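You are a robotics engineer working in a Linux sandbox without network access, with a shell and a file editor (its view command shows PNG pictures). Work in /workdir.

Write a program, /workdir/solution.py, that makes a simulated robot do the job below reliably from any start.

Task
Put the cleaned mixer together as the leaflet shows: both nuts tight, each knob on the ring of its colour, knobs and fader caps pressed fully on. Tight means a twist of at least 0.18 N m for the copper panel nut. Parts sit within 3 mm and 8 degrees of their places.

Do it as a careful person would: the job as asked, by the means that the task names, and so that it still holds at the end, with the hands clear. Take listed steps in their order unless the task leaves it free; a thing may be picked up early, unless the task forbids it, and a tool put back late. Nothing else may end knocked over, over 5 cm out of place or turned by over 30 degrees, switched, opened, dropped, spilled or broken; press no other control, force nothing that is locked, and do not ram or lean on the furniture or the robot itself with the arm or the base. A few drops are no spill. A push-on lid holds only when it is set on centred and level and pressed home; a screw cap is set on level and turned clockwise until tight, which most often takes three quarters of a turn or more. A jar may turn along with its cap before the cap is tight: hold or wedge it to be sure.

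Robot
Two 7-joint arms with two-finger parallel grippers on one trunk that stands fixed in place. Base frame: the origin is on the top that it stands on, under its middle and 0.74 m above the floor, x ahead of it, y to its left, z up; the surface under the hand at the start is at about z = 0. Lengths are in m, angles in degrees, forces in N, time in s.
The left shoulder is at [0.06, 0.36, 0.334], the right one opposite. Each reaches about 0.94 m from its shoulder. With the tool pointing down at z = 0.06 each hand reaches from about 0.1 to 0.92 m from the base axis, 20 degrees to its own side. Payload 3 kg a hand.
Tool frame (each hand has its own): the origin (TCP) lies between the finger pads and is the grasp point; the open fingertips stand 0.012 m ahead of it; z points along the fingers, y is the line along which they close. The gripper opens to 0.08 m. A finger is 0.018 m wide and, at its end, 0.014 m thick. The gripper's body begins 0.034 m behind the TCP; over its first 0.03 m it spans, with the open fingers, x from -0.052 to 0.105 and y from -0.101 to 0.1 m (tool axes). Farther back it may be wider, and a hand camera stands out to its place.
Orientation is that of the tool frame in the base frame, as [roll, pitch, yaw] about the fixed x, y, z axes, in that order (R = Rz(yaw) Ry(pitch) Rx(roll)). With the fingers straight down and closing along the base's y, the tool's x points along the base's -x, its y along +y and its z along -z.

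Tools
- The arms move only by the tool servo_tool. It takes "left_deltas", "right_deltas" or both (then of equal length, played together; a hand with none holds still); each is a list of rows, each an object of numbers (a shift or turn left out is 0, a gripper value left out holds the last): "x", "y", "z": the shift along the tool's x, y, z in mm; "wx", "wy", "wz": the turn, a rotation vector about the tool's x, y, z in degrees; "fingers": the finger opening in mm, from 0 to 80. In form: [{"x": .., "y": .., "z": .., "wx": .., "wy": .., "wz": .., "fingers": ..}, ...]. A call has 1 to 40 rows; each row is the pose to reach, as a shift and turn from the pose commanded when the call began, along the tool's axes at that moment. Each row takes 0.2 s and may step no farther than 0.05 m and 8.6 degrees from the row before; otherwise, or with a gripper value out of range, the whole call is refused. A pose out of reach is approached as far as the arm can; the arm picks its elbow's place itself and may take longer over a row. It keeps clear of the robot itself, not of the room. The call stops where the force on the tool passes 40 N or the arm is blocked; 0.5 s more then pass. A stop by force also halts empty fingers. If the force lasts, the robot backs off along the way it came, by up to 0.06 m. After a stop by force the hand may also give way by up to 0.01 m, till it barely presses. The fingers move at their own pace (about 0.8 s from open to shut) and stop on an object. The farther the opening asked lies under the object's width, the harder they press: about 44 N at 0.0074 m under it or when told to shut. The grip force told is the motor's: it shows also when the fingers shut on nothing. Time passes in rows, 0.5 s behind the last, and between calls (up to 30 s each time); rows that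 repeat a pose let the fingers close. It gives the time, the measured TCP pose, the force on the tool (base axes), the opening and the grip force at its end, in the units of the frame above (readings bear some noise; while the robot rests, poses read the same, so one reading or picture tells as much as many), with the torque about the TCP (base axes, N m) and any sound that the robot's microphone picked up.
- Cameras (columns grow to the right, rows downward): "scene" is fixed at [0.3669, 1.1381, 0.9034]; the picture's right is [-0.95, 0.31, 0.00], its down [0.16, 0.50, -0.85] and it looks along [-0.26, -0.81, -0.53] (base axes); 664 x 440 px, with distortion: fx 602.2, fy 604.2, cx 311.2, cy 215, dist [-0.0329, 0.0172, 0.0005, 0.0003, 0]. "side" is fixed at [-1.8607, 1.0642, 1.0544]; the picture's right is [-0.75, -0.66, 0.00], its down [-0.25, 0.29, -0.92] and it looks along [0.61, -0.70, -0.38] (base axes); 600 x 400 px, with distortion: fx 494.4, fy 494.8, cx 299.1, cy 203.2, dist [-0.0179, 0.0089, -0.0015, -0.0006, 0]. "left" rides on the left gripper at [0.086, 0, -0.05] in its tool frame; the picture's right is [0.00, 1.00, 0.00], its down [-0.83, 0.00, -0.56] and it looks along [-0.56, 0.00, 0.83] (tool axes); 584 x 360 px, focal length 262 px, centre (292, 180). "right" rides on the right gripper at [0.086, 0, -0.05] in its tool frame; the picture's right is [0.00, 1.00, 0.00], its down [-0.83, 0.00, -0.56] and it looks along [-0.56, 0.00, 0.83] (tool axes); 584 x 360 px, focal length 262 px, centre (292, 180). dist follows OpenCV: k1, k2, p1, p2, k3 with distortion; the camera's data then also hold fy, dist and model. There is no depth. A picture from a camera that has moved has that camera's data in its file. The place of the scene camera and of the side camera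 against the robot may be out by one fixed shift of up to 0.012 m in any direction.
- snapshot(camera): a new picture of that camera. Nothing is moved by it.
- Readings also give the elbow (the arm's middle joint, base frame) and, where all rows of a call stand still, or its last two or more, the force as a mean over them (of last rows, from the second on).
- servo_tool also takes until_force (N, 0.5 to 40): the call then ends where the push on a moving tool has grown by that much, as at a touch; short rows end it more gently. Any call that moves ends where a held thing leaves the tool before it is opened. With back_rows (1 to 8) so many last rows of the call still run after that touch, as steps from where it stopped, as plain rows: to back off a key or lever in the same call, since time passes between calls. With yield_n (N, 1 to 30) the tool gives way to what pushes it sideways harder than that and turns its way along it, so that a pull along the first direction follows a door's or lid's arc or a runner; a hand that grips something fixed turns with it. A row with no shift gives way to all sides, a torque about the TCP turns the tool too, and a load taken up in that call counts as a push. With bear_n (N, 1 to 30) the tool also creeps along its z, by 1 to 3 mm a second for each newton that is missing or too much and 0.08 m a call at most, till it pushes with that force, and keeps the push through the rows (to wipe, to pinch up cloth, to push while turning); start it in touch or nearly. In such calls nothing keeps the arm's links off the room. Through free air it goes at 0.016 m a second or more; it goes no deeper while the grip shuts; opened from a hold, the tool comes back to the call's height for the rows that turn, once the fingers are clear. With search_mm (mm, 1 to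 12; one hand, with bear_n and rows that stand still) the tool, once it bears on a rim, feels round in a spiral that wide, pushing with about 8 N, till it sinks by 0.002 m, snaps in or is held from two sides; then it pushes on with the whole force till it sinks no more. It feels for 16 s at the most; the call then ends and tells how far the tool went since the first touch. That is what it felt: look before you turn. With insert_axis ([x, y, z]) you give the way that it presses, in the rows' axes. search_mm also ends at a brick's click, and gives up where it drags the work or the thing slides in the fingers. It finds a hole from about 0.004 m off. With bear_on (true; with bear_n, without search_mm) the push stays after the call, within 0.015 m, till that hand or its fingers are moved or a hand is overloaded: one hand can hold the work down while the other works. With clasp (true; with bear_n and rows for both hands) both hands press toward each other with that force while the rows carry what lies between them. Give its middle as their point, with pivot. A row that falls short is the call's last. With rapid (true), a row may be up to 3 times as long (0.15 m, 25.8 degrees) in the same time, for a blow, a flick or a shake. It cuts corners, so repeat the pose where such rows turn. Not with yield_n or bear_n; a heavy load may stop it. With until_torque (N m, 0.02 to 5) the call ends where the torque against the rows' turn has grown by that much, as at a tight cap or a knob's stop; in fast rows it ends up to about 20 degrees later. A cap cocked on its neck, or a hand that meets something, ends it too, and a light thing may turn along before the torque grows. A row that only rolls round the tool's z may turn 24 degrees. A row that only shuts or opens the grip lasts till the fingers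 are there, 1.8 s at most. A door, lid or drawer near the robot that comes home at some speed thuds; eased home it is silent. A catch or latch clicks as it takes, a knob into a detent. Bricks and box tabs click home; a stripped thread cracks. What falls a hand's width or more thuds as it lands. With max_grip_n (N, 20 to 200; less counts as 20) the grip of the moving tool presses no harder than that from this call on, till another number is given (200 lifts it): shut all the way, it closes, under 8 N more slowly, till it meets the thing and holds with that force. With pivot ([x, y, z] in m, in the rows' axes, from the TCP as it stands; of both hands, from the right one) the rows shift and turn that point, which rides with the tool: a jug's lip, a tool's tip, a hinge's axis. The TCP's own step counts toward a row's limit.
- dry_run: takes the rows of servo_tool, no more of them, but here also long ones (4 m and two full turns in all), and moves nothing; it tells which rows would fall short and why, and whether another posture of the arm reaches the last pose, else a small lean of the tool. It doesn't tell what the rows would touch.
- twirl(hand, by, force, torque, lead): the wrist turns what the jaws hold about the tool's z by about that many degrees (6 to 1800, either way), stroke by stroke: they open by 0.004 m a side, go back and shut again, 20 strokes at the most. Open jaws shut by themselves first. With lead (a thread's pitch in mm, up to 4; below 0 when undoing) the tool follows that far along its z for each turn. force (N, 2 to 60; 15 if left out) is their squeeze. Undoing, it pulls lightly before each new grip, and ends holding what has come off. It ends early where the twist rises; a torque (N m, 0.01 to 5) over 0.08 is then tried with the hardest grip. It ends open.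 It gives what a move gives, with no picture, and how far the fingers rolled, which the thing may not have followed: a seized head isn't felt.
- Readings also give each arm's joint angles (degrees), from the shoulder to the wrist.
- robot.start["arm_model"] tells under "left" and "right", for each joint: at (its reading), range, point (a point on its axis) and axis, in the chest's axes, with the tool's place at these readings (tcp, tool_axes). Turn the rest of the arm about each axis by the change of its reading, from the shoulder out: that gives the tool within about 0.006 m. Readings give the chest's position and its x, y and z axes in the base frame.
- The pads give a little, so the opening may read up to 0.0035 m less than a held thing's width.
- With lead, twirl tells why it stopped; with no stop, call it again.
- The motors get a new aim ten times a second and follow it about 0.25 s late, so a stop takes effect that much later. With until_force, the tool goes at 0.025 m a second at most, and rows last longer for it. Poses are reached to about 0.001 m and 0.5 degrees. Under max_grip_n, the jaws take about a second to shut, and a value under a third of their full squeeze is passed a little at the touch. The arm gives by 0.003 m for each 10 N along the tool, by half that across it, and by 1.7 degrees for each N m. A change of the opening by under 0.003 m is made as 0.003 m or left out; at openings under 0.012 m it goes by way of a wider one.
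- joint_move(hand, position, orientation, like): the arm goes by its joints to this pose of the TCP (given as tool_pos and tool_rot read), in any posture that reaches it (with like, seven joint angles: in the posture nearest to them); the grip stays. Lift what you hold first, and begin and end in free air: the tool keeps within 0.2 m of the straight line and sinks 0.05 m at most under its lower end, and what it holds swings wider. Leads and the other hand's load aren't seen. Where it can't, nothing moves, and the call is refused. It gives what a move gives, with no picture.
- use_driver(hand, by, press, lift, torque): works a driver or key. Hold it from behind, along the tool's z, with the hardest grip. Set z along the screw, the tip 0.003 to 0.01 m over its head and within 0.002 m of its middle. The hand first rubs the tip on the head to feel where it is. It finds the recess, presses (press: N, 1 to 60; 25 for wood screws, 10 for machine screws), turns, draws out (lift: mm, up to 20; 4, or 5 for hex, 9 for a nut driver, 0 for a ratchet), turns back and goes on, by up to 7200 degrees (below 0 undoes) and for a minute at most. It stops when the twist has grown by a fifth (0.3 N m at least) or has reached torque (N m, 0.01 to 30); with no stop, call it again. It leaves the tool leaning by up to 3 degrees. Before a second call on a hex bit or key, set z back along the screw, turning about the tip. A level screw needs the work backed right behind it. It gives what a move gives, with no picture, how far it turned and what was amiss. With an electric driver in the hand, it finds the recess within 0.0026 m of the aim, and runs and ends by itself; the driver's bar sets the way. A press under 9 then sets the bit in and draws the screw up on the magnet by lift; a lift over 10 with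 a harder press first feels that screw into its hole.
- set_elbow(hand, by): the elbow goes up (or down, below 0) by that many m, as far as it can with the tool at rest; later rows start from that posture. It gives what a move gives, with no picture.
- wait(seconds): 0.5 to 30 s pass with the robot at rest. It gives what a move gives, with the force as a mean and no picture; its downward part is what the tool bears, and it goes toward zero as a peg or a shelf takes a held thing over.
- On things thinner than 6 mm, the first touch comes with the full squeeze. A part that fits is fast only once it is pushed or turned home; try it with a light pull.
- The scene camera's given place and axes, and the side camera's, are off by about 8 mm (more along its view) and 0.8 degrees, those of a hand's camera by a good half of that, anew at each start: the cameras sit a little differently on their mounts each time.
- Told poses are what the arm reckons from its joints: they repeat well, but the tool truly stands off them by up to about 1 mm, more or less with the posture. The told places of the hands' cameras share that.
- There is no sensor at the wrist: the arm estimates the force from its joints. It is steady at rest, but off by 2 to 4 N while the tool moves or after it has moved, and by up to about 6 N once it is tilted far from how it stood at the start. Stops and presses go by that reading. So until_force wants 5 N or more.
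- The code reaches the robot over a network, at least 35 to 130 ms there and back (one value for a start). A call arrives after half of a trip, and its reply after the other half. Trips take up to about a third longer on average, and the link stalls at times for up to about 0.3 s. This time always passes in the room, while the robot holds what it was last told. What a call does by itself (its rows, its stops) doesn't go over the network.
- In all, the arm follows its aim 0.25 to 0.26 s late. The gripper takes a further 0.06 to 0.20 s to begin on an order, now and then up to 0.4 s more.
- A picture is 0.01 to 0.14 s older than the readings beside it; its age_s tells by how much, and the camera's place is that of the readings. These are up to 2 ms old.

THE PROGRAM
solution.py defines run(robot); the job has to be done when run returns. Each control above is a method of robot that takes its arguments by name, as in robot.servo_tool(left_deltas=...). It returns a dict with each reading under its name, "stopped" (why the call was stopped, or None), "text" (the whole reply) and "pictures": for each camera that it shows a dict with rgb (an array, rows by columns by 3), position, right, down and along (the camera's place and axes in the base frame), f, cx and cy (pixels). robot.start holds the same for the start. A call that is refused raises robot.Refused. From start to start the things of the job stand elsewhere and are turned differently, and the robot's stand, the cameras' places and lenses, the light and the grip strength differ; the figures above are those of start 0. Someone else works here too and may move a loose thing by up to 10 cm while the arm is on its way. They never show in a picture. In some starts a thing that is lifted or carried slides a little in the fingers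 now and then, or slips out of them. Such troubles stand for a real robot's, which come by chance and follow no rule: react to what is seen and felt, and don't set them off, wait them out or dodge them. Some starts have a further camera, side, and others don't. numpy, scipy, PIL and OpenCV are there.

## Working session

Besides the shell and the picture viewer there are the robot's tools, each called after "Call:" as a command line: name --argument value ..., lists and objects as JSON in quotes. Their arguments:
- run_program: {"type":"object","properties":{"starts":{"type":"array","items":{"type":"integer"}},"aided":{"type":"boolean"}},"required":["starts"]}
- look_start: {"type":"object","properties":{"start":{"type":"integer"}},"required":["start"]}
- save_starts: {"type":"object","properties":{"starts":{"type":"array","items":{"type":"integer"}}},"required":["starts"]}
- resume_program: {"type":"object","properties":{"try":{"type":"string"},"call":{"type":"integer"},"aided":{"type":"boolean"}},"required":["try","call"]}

Start 0 reads:
clock: 0.0
left_tool_pos: [0.6306, 0.0742, 0.2934]
left_tool_rot: [-180.0, 0.0, 180.0]
left_ft_force: [0.0, 0.0, 0.0]
left_moment: [0.0, 0.0, 0.0]
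left_gripper_width: 0.08
left_gripper_force: 0.0
left_joint angles: [21.9, 17.5, 5.2, 101.1, -1.8, 61.5, 27.7]
left_elbow: [0.2179, 0.288, 0.6111]
right_tool_pos: [0.5901, -0.3401, 0.3066]
right_tool_rot: [-180.0, 0.0, 180.0]
right_ft_force: [0.0, 0.0, 0.0]
right_moment: [0.0, 0.0, 0.0]
right_gripper_width: 0.08
right_gripper_force: 0.2
right_joint angles: [1.1, -1.4, 1.0, 124.1, 0.1, 57.3, 2.1]
right_elbow: [0.135, -0.357, 0.652]
chest position: [-0.0, -0.0, 0.334]
chest axes: [[1.0, 0.0, 0.0], [0.0, 1.0, 0.0], [0.0, 0.0, 1.0]]
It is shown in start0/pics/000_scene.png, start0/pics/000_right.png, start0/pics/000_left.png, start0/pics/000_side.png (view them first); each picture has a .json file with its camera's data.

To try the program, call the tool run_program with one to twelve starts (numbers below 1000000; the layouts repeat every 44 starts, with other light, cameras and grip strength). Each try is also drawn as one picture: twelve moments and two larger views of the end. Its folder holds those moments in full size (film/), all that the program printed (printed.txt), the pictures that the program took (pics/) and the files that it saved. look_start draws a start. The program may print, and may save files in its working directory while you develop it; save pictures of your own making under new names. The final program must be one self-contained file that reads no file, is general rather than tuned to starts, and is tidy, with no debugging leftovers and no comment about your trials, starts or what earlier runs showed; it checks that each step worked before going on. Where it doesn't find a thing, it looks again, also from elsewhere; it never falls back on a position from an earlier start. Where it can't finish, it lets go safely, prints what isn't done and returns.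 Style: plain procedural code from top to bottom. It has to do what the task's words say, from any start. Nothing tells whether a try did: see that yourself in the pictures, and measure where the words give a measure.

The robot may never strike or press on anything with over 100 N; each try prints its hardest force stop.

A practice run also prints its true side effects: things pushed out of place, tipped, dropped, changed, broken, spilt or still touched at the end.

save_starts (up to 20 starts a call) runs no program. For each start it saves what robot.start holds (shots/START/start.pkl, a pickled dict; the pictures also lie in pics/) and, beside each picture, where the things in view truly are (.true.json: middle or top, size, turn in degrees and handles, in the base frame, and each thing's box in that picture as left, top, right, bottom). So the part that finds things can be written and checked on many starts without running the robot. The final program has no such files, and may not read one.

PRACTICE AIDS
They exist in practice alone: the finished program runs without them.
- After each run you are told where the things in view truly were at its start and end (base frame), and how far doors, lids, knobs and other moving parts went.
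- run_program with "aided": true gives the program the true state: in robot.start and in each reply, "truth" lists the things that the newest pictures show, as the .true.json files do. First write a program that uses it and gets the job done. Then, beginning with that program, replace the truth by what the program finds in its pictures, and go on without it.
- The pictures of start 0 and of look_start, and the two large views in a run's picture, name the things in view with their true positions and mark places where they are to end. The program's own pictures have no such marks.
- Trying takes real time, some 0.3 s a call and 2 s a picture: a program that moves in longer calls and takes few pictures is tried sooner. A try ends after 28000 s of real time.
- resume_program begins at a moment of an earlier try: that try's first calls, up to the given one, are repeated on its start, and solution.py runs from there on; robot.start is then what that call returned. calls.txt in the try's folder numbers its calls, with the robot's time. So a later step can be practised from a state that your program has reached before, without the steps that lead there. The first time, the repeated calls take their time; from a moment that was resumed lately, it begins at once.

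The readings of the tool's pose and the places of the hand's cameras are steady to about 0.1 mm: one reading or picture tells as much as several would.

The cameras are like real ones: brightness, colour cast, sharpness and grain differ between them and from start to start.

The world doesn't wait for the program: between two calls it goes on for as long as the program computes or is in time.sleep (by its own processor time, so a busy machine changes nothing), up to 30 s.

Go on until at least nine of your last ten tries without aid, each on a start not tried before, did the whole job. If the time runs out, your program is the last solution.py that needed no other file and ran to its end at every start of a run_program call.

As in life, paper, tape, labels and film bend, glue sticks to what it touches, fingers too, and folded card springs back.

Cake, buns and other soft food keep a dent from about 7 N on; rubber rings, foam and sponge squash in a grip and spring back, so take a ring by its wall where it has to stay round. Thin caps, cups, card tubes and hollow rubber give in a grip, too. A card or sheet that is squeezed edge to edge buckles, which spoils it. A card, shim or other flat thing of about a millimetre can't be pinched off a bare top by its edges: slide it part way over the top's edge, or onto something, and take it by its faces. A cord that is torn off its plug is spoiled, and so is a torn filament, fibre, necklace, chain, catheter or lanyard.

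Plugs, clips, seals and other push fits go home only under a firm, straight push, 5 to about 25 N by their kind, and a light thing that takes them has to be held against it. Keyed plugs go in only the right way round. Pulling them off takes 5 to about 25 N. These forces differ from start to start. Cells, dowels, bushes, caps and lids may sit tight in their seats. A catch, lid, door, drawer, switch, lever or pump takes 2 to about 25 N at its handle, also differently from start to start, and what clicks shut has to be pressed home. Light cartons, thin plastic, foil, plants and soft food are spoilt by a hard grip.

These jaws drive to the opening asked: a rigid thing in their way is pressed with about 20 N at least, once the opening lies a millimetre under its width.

```bash
cd /workdir; ls -laR . | head -60; cat start0/pics/*.json; nproc; python3 -c "import cv2, numpy, scipy; print(cv2.__version__, numpy.__version__, scipy.__version__)"
```

```text
.:
total 16
drwxr-xr-x  4 agent agent 4096 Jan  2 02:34 .
drwxr-xr-x 22 root  root  4096 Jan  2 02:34 ..
drwxr-xr-x  2 agent agent 4096 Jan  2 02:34 pics
drwxr-xr-x  3 agent agent 4096 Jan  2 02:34 start0

./pics:
total 8
drwxr-xr-x 2 agent agent 4096 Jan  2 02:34 .
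drwxr-xr-x 4 agent agent 4096 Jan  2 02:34 ..

./start0:
total 12
drwxr-xr-x 3 agent agent 4096 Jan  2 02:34 .
drwxr-xr-x 4 agent agent 4096 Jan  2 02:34 ..
drwxr-xr-x 2 agent agent 4096 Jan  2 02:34 pics

./start0/pics:
total 1376
drwxr-xr-x 2 agent agent   4096 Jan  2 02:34 .
drwxr-xr-x 3 agent agent   4096 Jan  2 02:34 ..
-rw-r--r-- 1 agent agent    196 Jan  1  1970 000_left.json
-rw-r--r-- 1 agent agent 280979 Jan  1  1970 000_left.png
-rw-r--r-- 1 agent agent    195 Jan  1  1970 000_right.json
-rw-r--r-- 1 agent agent 256276 Jan  1  1970 000_right.png
-rw-r--r-- 1 agent agent    275 Jan  1  1970 000_scene.json
-rw-r--r-- 1 agent agent 468246 Jan  1  1970 000_scene.png
-rw-r--r-- 1 agent agent    279 Jan  1  1970 000_side.json
-rw-r--r-- 1 agent agent 368895 Jan  1  1970 000_side.png
{"position": [0.5453, 0.0741, 0.3436], "right": [0.0018, 1.0, 0.0004], "down": [0.8261, -0.0018, 0.5636], "along": [0.5636, -0.0007, -0.8261], "f": 261.6, "cx": 292.0, "cy": 180.0, "age_s": 0.033}{"position": [0.5038, -0.3413, 0.3569], "right": [0.0016, 1.0, 0.0014], "down": [0.8268, -0.002, 0.5625], "along": [0.5625, 0.0002, -0.8268], "f": 261.6, "cx": 292.0, "cy": 180.0, "age_s": 0.033}{"position": [0.3669, 1.1381, 0.9034], "right": [-0.9513, 0.3084, 0.0], "down": [0.1625, 0.5012, -0.8499], "along": [-0.2621, -0.8085, -0.5269], "f": 602.2, "cx": 311.2, "cy": 215.0, "fy": 604.2, "dist": [-0.0329, 0.0172, 0.0005, 0.0003, 0], "model": "radial", "age_s": 0.06}{"position": [-1.8607, 1.0642, 1.0544], "right": [-0.7525, -0.6586, 0.0], "down": [-0.2507, 0.2864, -0.9247], "along": [0.609, -0.6958, -0.3806], "f": 494.4, "cx": 299.1, "cy": 203.2, "fy": 494.8, "dist": [-0.0179, 0.0089, -0.0015, -0.0006, 0], "model": "radial", "age_s": 0.087}2
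4.12.0 2.3.5 1.16.1
```

View /workdir/start0/pics/000_scene.png

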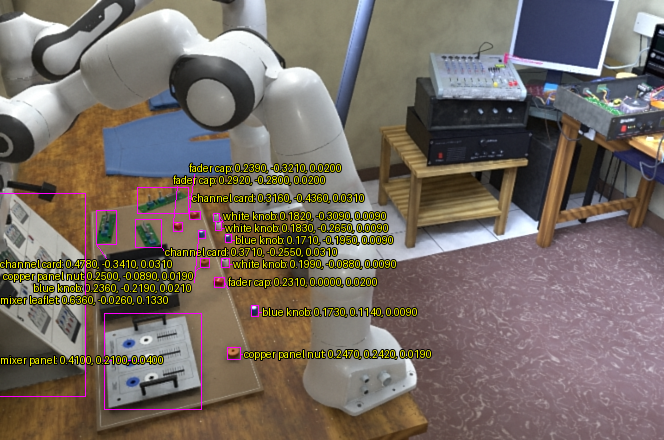

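View /workdir/start0/pics/000_right.png

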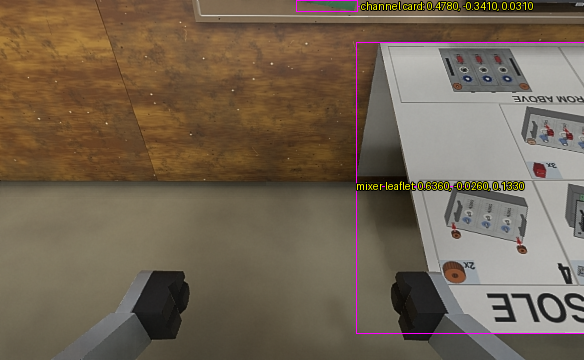

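View /workdir/start0/pics/000_left.png

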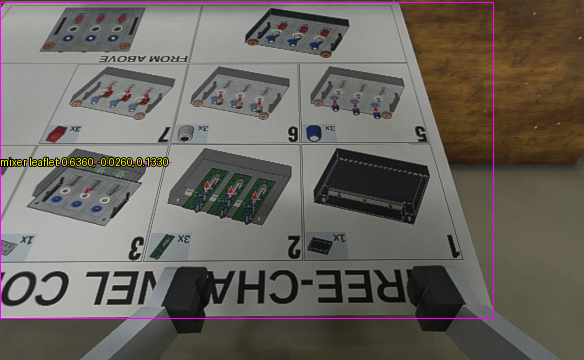

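View /workdir/start0/pics/000_side.png

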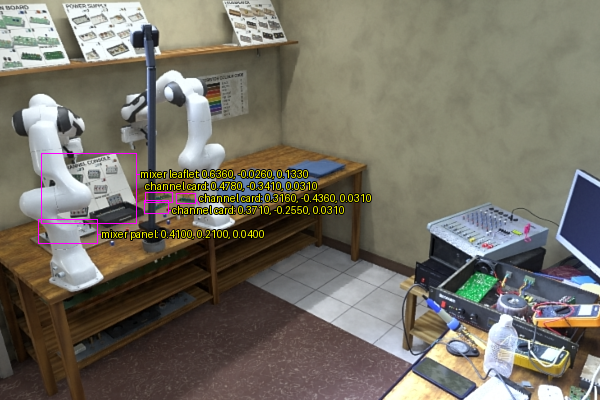

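Call:
save_starts --starts '[0,1,2,3,4,5,6,7,8,9,10,11,12,13,14,15,16,17,18,19]'

```text
shots/0: start.pkl, pics/000_scene.true.json, pics/000_right.true.json, pics/000_left.true.json, pics/000_side.true.json
shots/1: start.pkl, pics/000_scene.true.json, pics/000_right.true.json, pics/000_left.true.json, pics/000_side.true.json
shots/2: start.pkl, pics/000_scene.true.json, pics/000_right.true.json, pics/000_left.true.json, pics/000_side.true.json
shots/3: start.pkl, pics/000_scene.true.json, pics/000_right.true.json, pics/000_left.true.json, pics/000_side.true.json
shots/4: start.pkl, pics/000_scene.true.json, pics/000_right.true.json, pics/000_left.true.json, pics/000_side.true.json
shots/5: start.pkl, pics/000_scene.true.json, pics/000_right.true.json, pics/000_left.true.json, pics/000_side.true.json
shots/6: start.pkl, pics/000_scene.true.json, pics/000_right.true.json, pics/000_left.true.json, pics/000_side.true.json
shots/7: start.pkl, pics/000_scene.true.json, pics/000_right.true.json, pics/000_left.true.json, pics/000_side.true.json
shots/8: start.pkl, pics/000_scene.true.json, pics/000_right.true.json, pics/000_left.true.json, pics/000_side.true.json
shots/9: start.pkl, pics/000_scene.true.json, pics/000_right.true.json, pics/000_left.true.json, pics/000_side.true.json
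shots/10: start.pkl, pics/000_scene.true.json, pics/000_right.true.json, pics/000_left.true.json, pics/000_side.true.json
shots/11: start.pkl, pics/000_scene.true.json, pics/000_right.true.json, pics/000_left.true.json, pics/000_side.true.json
shots/12: start.pkl, pics/000_scene.true.json, pics/000_right.true.json, pics/000_left.true.json, pics/000_side.true.json
shots/13: start.pkl, pics/000_scene.true.json, pics/000_right.true.json, pics/000_left.true.json, pics/000_side.true.json
shots/14: start.pkl, pics/000_scene.true.json, pics/000_right.true.json, pics/000_left.true.json, pics/000_side.true.json
shots/15: start.pkl, pics/000_scene.true.json, pics/000_right.true.json, pics/000_left.true.json, pics/000_side.true.json
shots/16: start.pkl, pics/000_scene.true.json, pics/000_right.true.json, pics/000_left.true.json, pics/000_side.true.json
shots/17: start.pkl, pics/000_scene.true.json, pics/000_right.true.json, pics/000_left.true.json, pics/000_side.true.json
shots/18: start.pkl, pics/000_scene.true.json, pics/000_right.true.json, pics/000_left.true.json, pics/000_side.true.json
shots/19: start.pkl, pics/000_scene.true.json, pics/000_right.true.json, pics/000_left.true.json, pics/000_side.true.json
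```

Call:
look_start --start 1

```text
clock: 0.0
left_tool_pos: [0.5426, 0.3275, 0.3042]
left_tool_rot: [-180.0, 0.0, -179.9]
left_ft_force: [0.0, 0.0, 0.0]
left_moment: [0.0, 0.0, 0.0]
left_gripper_width: 0.0801
left_gripper_force: 0.1
left_joint angles: [2.7, -9.0, 1.1, 133.3, 0.3, 55.7, 3.8]
left_elbow: [0.0919, 0.357, 0.6589]
right_tool_pos: [0.5239, -0.1027, 0.3084]
right_tool_rot: [180.0, 0.0, 180.0]
right_ft_force: [0.0, 0.0, 0.0]
right_moment: [0.0, 0.0, 0.0]
right_gripper_width: 0.0801
right_gripper_force: 0.0
right_joint angles: [23.4, -1.5, 5.5, 124.0, 0.2, 57.4, 28.8]
right_elbow: [0.1239, -0.3229, 0.6518]
chest position: [-0.0001, 0.0001, 0.3341]
chest axes: [[1.0, 0.0004, 0.0], [-0.0004, 1.0, 0.0], [0.0, 0.0, 1.0]]
pictures: runs/002_start1/pics/000_scene.png, runs/002_start1/pics/000_right.png, runs/002_start1/pics/000_left.png, runs/002_start1/pics/000_side.png
```

```bash
cd /workdir; ls shots/0/pics; for f in shots/0/pics/*.true.json; do echo $f; cat $f; echo; done; python3 -c "
import pickle
d=pickle.load(open('shots/0/start.pkl','rb'))
for k,v in d.items():
    if k=='pictures':
        for c,p in v.items(): print(c,{a:(b if a!='rgb' else b.shape) for a,b in p.items()})
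    else: print(k,repr(v))
"
```

```text
000_left.json
000_left.png
000_left.true.json
000_right.json
000_right.png
000_right.true.json
000_scene.json
000_scene.png
000_scene.true.json
000_side.json
000_side.png
000_side.true.json
shots/0/pics/000_left.true.json
{"time_s": 0.0, "things": [{"name": "channel card", "centre": [0.371, -0.255, 0.031], "size": [0.04, 0.144, 0.038], "yaw": 10.0, "tilt": 0, "foot_top_z": [0.012, 0.051]}, {"name": "channel card", "centre": [0.478, -0.341, 0.031], "size": [0.04, 0.144, 0.038], "yaw": -8.0, "tilt": 0, "foot_top_z": [0.012, 0.051]}, {"name": "channel card", "centre": [0.316, -0.436, 0.031], "size": [0.04, 0.144, 0.038], "yaw": -68.0, "tilt": 0, "foot_top_z": [0.012, 0.051]}, {"name": "mixer panel", "centre": [0.41, 0.21, 0.04], "size": [0.21, 0.17, 0.031], "yaw": -90.0, "tilt": 0, "foot_top_z": [0.024, 0.055]}, {"name": "copper panel nut", "centre": [0.247, 0.242, 0.019], "size": [0.024, 0.024, 0.014], "yaw": 68.0, "tilt": 0, "foot_top_z": [0.012, 0.026]}, {"name": "copper panel nut", "centre": [0.25, -0.089, 0.019], "size": [0.024, 0.024, 0.014], "yaw": 50.0, "tilt": 0, "foot_top_z": [0.012, 0.026]}, {"name": "blue knob", "centre": [0.171, -0.195, 0.009], "size": [0.017, 0.017, 0.018], "yaw": -130.0, "tilt": 0, "foot_top_z": [0.0, 0.018]}, {"name": "white knob", "centre": [0.199, -0.088, 0.009], "size": [0.017, 0.017, 0.018], "yaw": 128.0, "tilt": 0, "foot_top_z": [0.0, 0.018]}, {"name": "fader cap", "centre": [0.292, -0.28, 0.02], "size": [0.014, 0.022, 0.015], "yaw": 32.0, "tilt": 0, "foot_top_z": [0.012, 0.027]}, {"name": "blue knob", "centre": [0.236, -0.219, 0.021], "size": [0.017, 0.017, 0.018], "yaw": 120.0, "tilt": 0, "foot_top_z": [0.012, 0.03]}, {"name": "white knob", "centre": [0.183, -0.265, 0.009], "size": [0.017, 0.017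, 0.018], "yaw": -79.0, "tilt": 0, "foot_top_z": [0.0, 0.018]}, {"name": "fader cap", "centre": [0.239, -0.321, 0.02], "size": [0.014, 0.022, 0.015], "yaw": 111.0, "tilt": 0, "foot_top_z": [0.012, 0.027]}, {"name": "blue knob", "centre": [0.173, 0.114, 0.009], "size": [0.017, 0.017, 0.018], "yaw": 98.0, "tilt": 0, "foot_top_z": [0.0, 0.018]}, {"name": "white knob", "centre": [0.182, -0.309, 0.009], "size": [0.017, 0.017, 0.018], "yaw": -127.0, "tilt": 0, "foot_top_z": [0.0, 0.018]}, {"name": "fader cap", "centre": [0.231, 0.0, 0.02], "size": [0.014, 0.022, 0.015], "yaw": 61.0, "tilt": 0, "foot_top_z": [0.012, 0.027]}, {"name": "mixer leaflet", "centre": [0.636, -0.026, 0.133], "size": [0.42, 0.193, 0.265], "yaw": -90.0, "tilt": 0, "foot_top_z": [0.0, 0.265], "box": [0, 2, 493, 318]}]}
shots/0/pics/000_right.true.json
{"time_s": 0.0, "things": [{"name": "channel card", "centre": [0.371, -0.255, 0.031], "size": [0.04, 0.144, 0.038], "yaw": 10.0, "tilt": 0, "foot_top_z": [0.012, 0.051]}, {"name": "channel card", "centre": [0.478, -0.341, 0.031], "size": [0.04, 0.144, 0.038], "yaw": -8.0, "tilt": 0, "foot_top_z": [0.012, 0.051], "box": [296, 0, 357, 11]}, {"name": "channel card", "centre": [0.316, -0.436, 0.031], "size": [0.04, 0.144, 0.038], "yaw": -68.0, "tilt": 0, "foot_top_z": [0.012, 0.051]}, {"name": "mixer panel", "centre": [0.41, 0.21, 0.04], "size": [0.21, 0.17, 0.031], "yaw": -90.0, "tilt": 0, "foot_top_z": [0.024, 0.055]}, {"name": "copper panel nut", "centre": [0.247, 0.242, 0.019], "size": [0.024, 0.024, 0.014], "yaw": 68.0, "tilt": 0, "foot_top_z": [0.012, 0.026]}, {"name": "copper panel nut", "centre": [0.25, -0.089, 0.019], "size": [0.024, 0.024, 0.014], "yaw": 50.0, "tilt": 0, "foot_top_z": [0.012, 0.026]}, {"name": "blue knob", "centre": [0.171, -0.195, 0.009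], "size": [0.017, 0.017, 0.018], "yaw": -130.0, "tilt": 0, "foot_top_z": [0.0, 0.018]}, {"name": "white knob", "centre": [0.199, -0.088, 0.009], "size": [0.017, 0.017, 0.018], "yaw": 128.0, "tilt": 0, "foot_top_z": [0.0, 0.018]}, {"name": "fader cap", "centre": [0.292, -0.28, 0.02], "size": [0.014, 0.022, 0.015], "yaw": 32.0, "tilt": 0, "foot_top_z": [0.012, 0.027]}, {"name": "blue knob", "centre": [0.236, -0.219, 0.021], "size": [0.017, 0.017, 0.018], "yaw": 120.0, "tilt": 0, "foot_top_z": [0.012, 0.03]}, {"name": "white knob", "centre": [0.183, -0.265, 0.009], "size": [0.017, 0.017, 0.018], "yaw": -79.0, "tilt": 0, "foot_top_z": [0.0, 0.018]}, {"name": "fader cap", "centre": [0.239, -0.321, 0.02], "size": [0.014, 0.022, 0.015], "yaw": 111.0, "tilt": 0, "foot_top_z": [0.012, 0.027]}, {"name": "blue knob", "centre": [0.173, 0.114, 0.009], "size": [0.017, 0.017, 0.018], "yaw": 98.0, "tilt": 0, "foot_top_z": [0.0, 0.018]}, {"name": "white knob", "centre": [0.182, -0.309, 0.009], "size": [0.017, 0.017, 0.018], "yaw": -127.0, "tilt": 0, "foot_top_z": [0.0, 0.018]}, {"name": "fader cap", "centre": [0.231, 0.0, 0.02], "size": [0.014, 0.022, 0.015], "yaw": 61.0, "tilt": 0, "foot_top_z": [0.012, 0.027]}, {"name": "mixer leaflet", "centre": [0.636, -0.026, 0.133], "size": [0.42, 0.193, 0.265], "yaw": -90.0, "tilt": 0, "foot_top_z": [0.0, 0.265], "box": [356, 42, 584, 333]}]}
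shots/0/pics/000_scene.true.json
{"time_s": 0.0, "things": [{"name": "channel card", "centre": [0.371, -0.255, 0.031], "size": [0.04, 0.144, 0.038], "yaw": 10.0, "tilt": 0, "foot_top_z": [0.012, 0.051], "box": [135, 219, 161, 247]}, {"name": "channel card", "centre": [0.478, -0.341, 0.031], "size": [0.04, 0.144, 0.038], "yaw": -8.0, "tilt": 0, "foot_top_z": [0.012, 0.051], "box": [96, 210, 116, 244]}, {"name": "channel card", "centre": [0.316, -0.436, 0.031], "size": [0.04, 0.144, 0.038], "yaw": -68.0, "tilt": 0, "foot_top_z": [0.012, 0.051], "box": [137, 187, 188, 213]}, {"name": "mixer panel", "centre": [0.41, 0.21, 0.04], "size": [0.21, 0.17, 0.031], "yaw": -90.0, "tilt": 0, "foot_top_z": [0.024, 0.055], "box": [104, 313, 201, 409]}, {"name": "copper panel nut", "centre": [0.247, 0.242, 0.019], "size": [0.024, 0.024, 0.014], "yaw": 68.0, "tilt": 0, "foot_top_z": [0.012, 0.026], "box": [227, 347, 240, 359]}, {"name": "copper panel nut", "centre": [0.25, -0.089, 0.019], "size": [0.024, 0.024, 0.014], "yaw": 50.0, "tilt": 0, "foot_top_z": [0.012, 0.026], "box": [200, 258, 209, 267]}, {"name": "blue knob", "centre": [0.171, -0.195, 0.009], "size": [0.017, 0.017, 0.018], "yaw": -130.0, "tilt": 0, "foot_top_z": [0.0, 0.018], "box": [225, 234, 231, 242]}, {"name": "white knob", "centre": [0.199, -0.088, 0.009], "size": [0.017, 0.017, 0.018], "yaw": 128.0, "tilt": 0, "foot_top_z": [0.0, 0.018], "box": [221, 258, 229, 267]}, {"name": "fader cap", "centre": [0.292, -0.28, 0.02], "size": [0.014, 0.022, 0.015], "yaw": 32.0, "tilt": 0, "foot_top_z": [0.012, 0.027], "box": [173, 222, 182, 231]}, {"name": "blue knob", "centre": [0.236, -0.219, 0.021], "size": [0.017, 0.017, 0.018], "yaw": 120.0, "tilt": 0, "foot_top_z": [0.012, 0.03], "box": [198, 230, 205, 238]}, {"name": "white knob",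 "centre": [0.183, -0.265, 0.009], "size": [0.017, 0.017, 0.018], "yaw": -79.0, "tilt": 0, "foot_top_z": [0.0, 0.018], "box": [215, 221, 221, 230]}, {"name": "fader cap", "centre": [0.239, -0.321, 0.02], "size": [0.014, 0.022, 0.015], "yaw": 111.0, "tilt": 0, "foot_top_z": [0.012, 0.027], "box": [189, 211, 200, 219]}, {"name": "blue knob", "centre": [0.173, 0.114, 0.009], "size": [0.017, 0.017, 0.018], "yaw": 98.0, "tilt": 0, "foot_top_z": [0.0, 0.018], "box": [251, 305, 258, 316]}, {"name": "white knob", "centre": [0.182, -0.309, 0.009], "size": [0.017, 0.017, 0.018], "yaw": -127.0, "tilt": 0, "foot_top_z": [0.0, 0.018], "box": [213, 213, 219, 221]}, {"name": "fader cap", "centre": [0.231, 0.0, 0.02], "size": [0.014, 0.022, 0.015], "yaw": 61.0, "tilt": 0, "foot_top_z": [0.012, 0.027], "box": [214, 277, 224, 287]}, {"name": "mixer leaflet", "centre": [0.636, -0.026, 0.133], "size": [0.42, 0.193, 0.265], "yaw": -90.0, "tilt": 0, "foot_top_z": [0.0, 0.265], "box": [-37, 193, 85, 396]}]}
shots/0/pics/000_side.true.json
{"time_s": 0.0, "things": [{"name": "channel card", "centre": [0.371, -0.255, 0.031], "size": [0.04, 0.144, 0.038], "yaw": 10.0, "tilt": 0, "foot_top_z": [0.012, 0.051], "box": [144, 200, 168, 213]}, {"name": "channel card", "centre": [0.478, -0.341, 0.031], "size": [0.04, 0.144, 0.038], "yaw": -8.0, "tilt": 0, "foot_top_z": [0.012, 0.051], "box": [145, 192, 172, 202]}, {"name": "channel card", "centre": [0.316, -0.436, 0.031], "size": [0.04, 0.144, 0.038], "yaw": -68.0, "tilt": 0, "foot_top_z": [0.012, 0.051], "box": [176, 193, 195, 203]}, {"name": "mixer panel", "centre": [0.41, 0.21, 0.04], "size": [0.21, 0.17, 0.031], "yaw": -90.0, "tilt": 0, "foot_top_z": [0.024, 0.055], "box": [38, 219, 97, 243]}, {"name": "copper panel nut", "centre": [0.247, 0.242, 0.019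], "size": [0.024, 0.024, 0.014], "yaw": 68.0, "tilt": 0, "foot_top_z": [0.012, 0.026]}, {"name": "copper panel nut", "centre": [0.25, -0.089, 0.019], "size": [0.024, 0.024, 0.014], "yaw": 50.0, "tilt": 0, "foot_top_z": [0.012, 0.026]}, {"name": "blue knob", "centre": [0.171, -0.195, 0.009], "size": [0.017, 0.017, 0.018], "yaw": -130.0, "tilt": 0, "foot_top_z": [0.0, 0.018]}, {"name": "white knob", "centre": [0.199, -0.088, 0.009], "size": [0.017, 0.017, 0.018], "yaw": 128.0, "tilt": 0, "foot_top_z": [0.0, 0.018]}, {"name": "fader cap", "centre": [0.292, -0.28, 0.02], "size": [0.014, 0.022, 0.015], "yaw": 32.0, "tilt": 0, "foot_top_z": [0.012, 0.027]}, {"name": "blue knob", "centre": [0.236, -0.219, 0.021], "size": [0.017, 0.017, 0.018], "yaw": 120.0, "tilt": 0, "foot_top_z": [0.012, 0.03]}, {"name": "white knob", "centre": [0.183, -0.265, 0.009], "size": [0.017, 0.017, 0.018], "yaw": -79.0, "tilt": 0, "foot_top_z": [0.0, 0.018]}, {"name": "fader cap", "centre": [0.239, -0.321, 0.02], "size": [0.014, 0.022, 0.015], "yaw": 111.0, "tilt": 0, "foot_top_z": [0.012, 0.027]}, {"name": "blue knob", "centre": [0.173, 0.114, 0.009], "size": [0.017, 0.017, 0.018], "yaw": 98.0, "tilt": 0, "foot_top_z": [0.0, 0.018]}, {"name": "white knob", "centre": [0.182, -0.309, 0.009], "size": [0.017, 0.017, 0.018], "yaw": -127.0, "tilt": 0, "foot_top_z": [0.0, 0.018]}, {"name": "fader cap", "centre": [0.231, 0.0, 0.02], "size": [0.014, 0.022, 0.015], "yaw": 61.0, "tilt": 0, "foot_top_z": [0.012, 0.027]}, {"name": "mixer leaflet", "centre": [0.636, -0.026, 0.133], "size": [0.42, 0.193, 0.265], "yaw": -90.0, "tilt": 0, "foot_top_z": [0.0, 0.265], "box": [41, 153, 136, 223]}]}
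stopped None
text 'clock: 0.0\nleft_tool_pos: [0.6306, 0.0742, 0.2934]\nleft_tool_rot: [-180.0, 0.0, 180.0]\nleft_ft_force: [0.0, 0.0, 0.0]\nleft_moment: [0.0, 0.0, 0.0]\nleft_gripper_width: 0.08\nleft_gripper_force: 0.0\nleft_joint angles: [21.9, 17.5, 5.2, 101.1, -1.8, 61.5, 27.7]\nleft_elbow: [0.2179, 0.288, 0.6111]\nright_tool_pos: [0.5901, -0.3401, 0.3066]\nright_tool_rot: [-180.0, 0.0, 180.0]\nright_ft_force: [0.0, 0.0, 0.0]\nright_moment: [0.0, 0.0, 0.0]\nright_gripper_width: 0.08\nright_gripper_force: 0.2\nright_joint angles: [1.1, -1.4, 1.0, 124.1, 0.1, 57.3, 2.1]\nright_elbow: [0.135, -0.357, 0.652]\nchest position: [-0.0, -0.0, 0.334]\nchest axes: [[1.0, 0.0, 0.0], [0.0, 1.0, 0.0], [0.0, 0.0, 1.0]]'
clock 0.0
left_tool_pos [0.6306, 0.0742, 0.2934]
left_tool_rot [-180.0, 0.0, 180.0]
left_ft_force [0.0, 0.0, 0.0]
left_moment [0.0, 0.0, 0.0]
left_gripper_width 0.08
left_gripper_force 0.0
left_joint angles [21.9, 17.5, 5.2, 101.1, -1.8, 61.5, 27.7]
left_elbow [0.2179, 0.288, 0.6111]
right_tool_pos [0.5901, -0.3401, 0.3066]
right_tool_rot [-180.0, 0.0, 180.0]
right_ft_force [0.0, 0.0, 0.0]
right_moment [0.0, 0.0, 0.0]
right_gripper_width 0.08
right_gripper_force 0.2
right_joint angles [1.1, -1.4, 1.0, 124.1, 0.1, 57.3, 2.1]
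right_elbow [0.135, -0.357, 0.652]
chest position [-0.0, -0.0, 0.334]
chest axes [[1.0, 0.0, 0.0], [0.0, 1.0, 0.0], [0.0, 0.0, 1.0]]
scene {'position': array([0.3669, 1.1381, 0.9034]), 'right': array([-0.9513,  0.3084,  0.    ]), 'down': array([ 0.1625,  0.5012, -0.8499]), 'along': array([-0.2621, -0.8085, -0.5269]), 'f': 602.2, 'cx': 311.2, 'cy': 215.0, 'fy': 604.2, 'dist': array([-0.0329,  0.0172,  0.0005,  0.0003,  0.    ]), 'model': 'radial', 'age_s': 0.06, 'rgb': (440, 664, 3)}
right {'position': array([ 0.5038, -0.3413,  0.3569]), 'right': array([0.0016, 1.    , 0.0014]), 'down': array([ 0.8268, -0.002 ,  0.5625]), 'along': array([ 5.625e-01,  2.000e-04, -8.268e-01]), 'f': 261.6, 'cx': 292.0, 'cy': 180.0, 'age_s': 0.033, 'rgb': (360, 584, 3)}
left {'position': array([0.5453, 0.0741, 0.3436]), 'right': array([1.8e-03, 1.0e+00, 4.0e-04]), 'down': array([ 0.8261, -0.0018,  0.5636]), 'along': array([ 5.636e-01, -7.000e-04, -8.261e-01]), 'f': 261.6, 'cx': 292.0, 'cy': 180.0, 'age_s': 0.033, 'rgb': (360, 584, 3)}
side {'position': array([-1.8607,  1.0642,  1.0544]), 'right': array([-0.7525, -0.6586,  0.    ]), 'down': array([-0.2507,  0.2864, -0.9247]), 'along': array([ 0.609 , -0.6958, -0.3806]), 'f': 494.4, 'cx': 299.1, 'cy': 203.2, 'fy': 494.8, 'dist': array([-0.0179,  0.0089, -0.0015, -0.0006,  0.    ]), 'model': 'radial', 'age_s': 0.087, 'rgb': (400, 600, 3)}
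arm_model {'left': {'at': [21.94, 17.45, 5.18, 101.08, -1.77, 61.52, 27.69], 'range': [[-164.0, 164.0], [-99.0, 99.0], [-164.0, 164.0], [6.0, 174.0], [-164.0, 164.0], [-33.0, 179.0], [-209.0, 119.0]], 'point': [[0.06, 0.36, 0.0], [0.06, 0.36, 0.0], [0.1479, 0.3246, 0.3015], [0.2178, 0.2884, 0.2769], [0.5526, 0.1152, 0.1664], [0.5526, 0.1152, 0.1664], [0.6306, 0.0743, 0.0595]], 'axis': [[0.0, 0.0, -1.0], [0.3737, 0.9275, 0.0], [-0.2782, 0.1121, -0.954], [0.4521, 0.8916, -0.0271], [-0.7783, 0.4091, 0.4764], [0.4653, 0.8851, 0.0], [-0.0004, 0.0002, 1.0]], 'slides': [False, False, False, False, False, False, False], 'tcp': [0.6306, 0.0742, -0.0405], 'tool_axes': [[-1.0, 0.0007, -0.0004], [0.0007, 1.0, -0.0002], [0.0004, -0.0002, -1.0]]}, 'right': {'at': [1.05, -1.38, 1.04, 124.09, 0.09, 57.31, 2.07], 'range': [[-164.0, 164.0], [-99.0, 99.0], [-164.0, 164.0], [6.0, 174.0], [-164.0, 164.0], [-33.0, 179.0], [-209.0, 119.0]], 'point': [[0.06, -0.36, 0.0], [0.06, -0.36, 0.0], [0.0524, -0.3601, 0.3159], [0.1348, -0.3571, 0.3179], [0.5023, -0.3438, 0.1798], [0.5023, -0.3438, 0.1798], [0.5901, -0.3405, 0.0727]], 'axis': [[0.0, 0.0, 1.0], [-0.0184, 0.9998, 0.0], [-0.024, -0.0004, 0.9997], [-0.0365, 0.9993, -0.0004], [0.8408, 0.0305, -0.5405], [-0.0357, 0.9994, 0.0009], [-0.0005, 0.0009, -1.0]], 'slides': [False, False, False, False, False, False, False], 'tcp': [0.5901, -0.3404, -0.0273], 'tool_axes': [[-1.0, 0.0004, 0.0005], [0.0004, 1.0, 0.0009], [-0.0005, 0.0009, -1.0]]}}
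```

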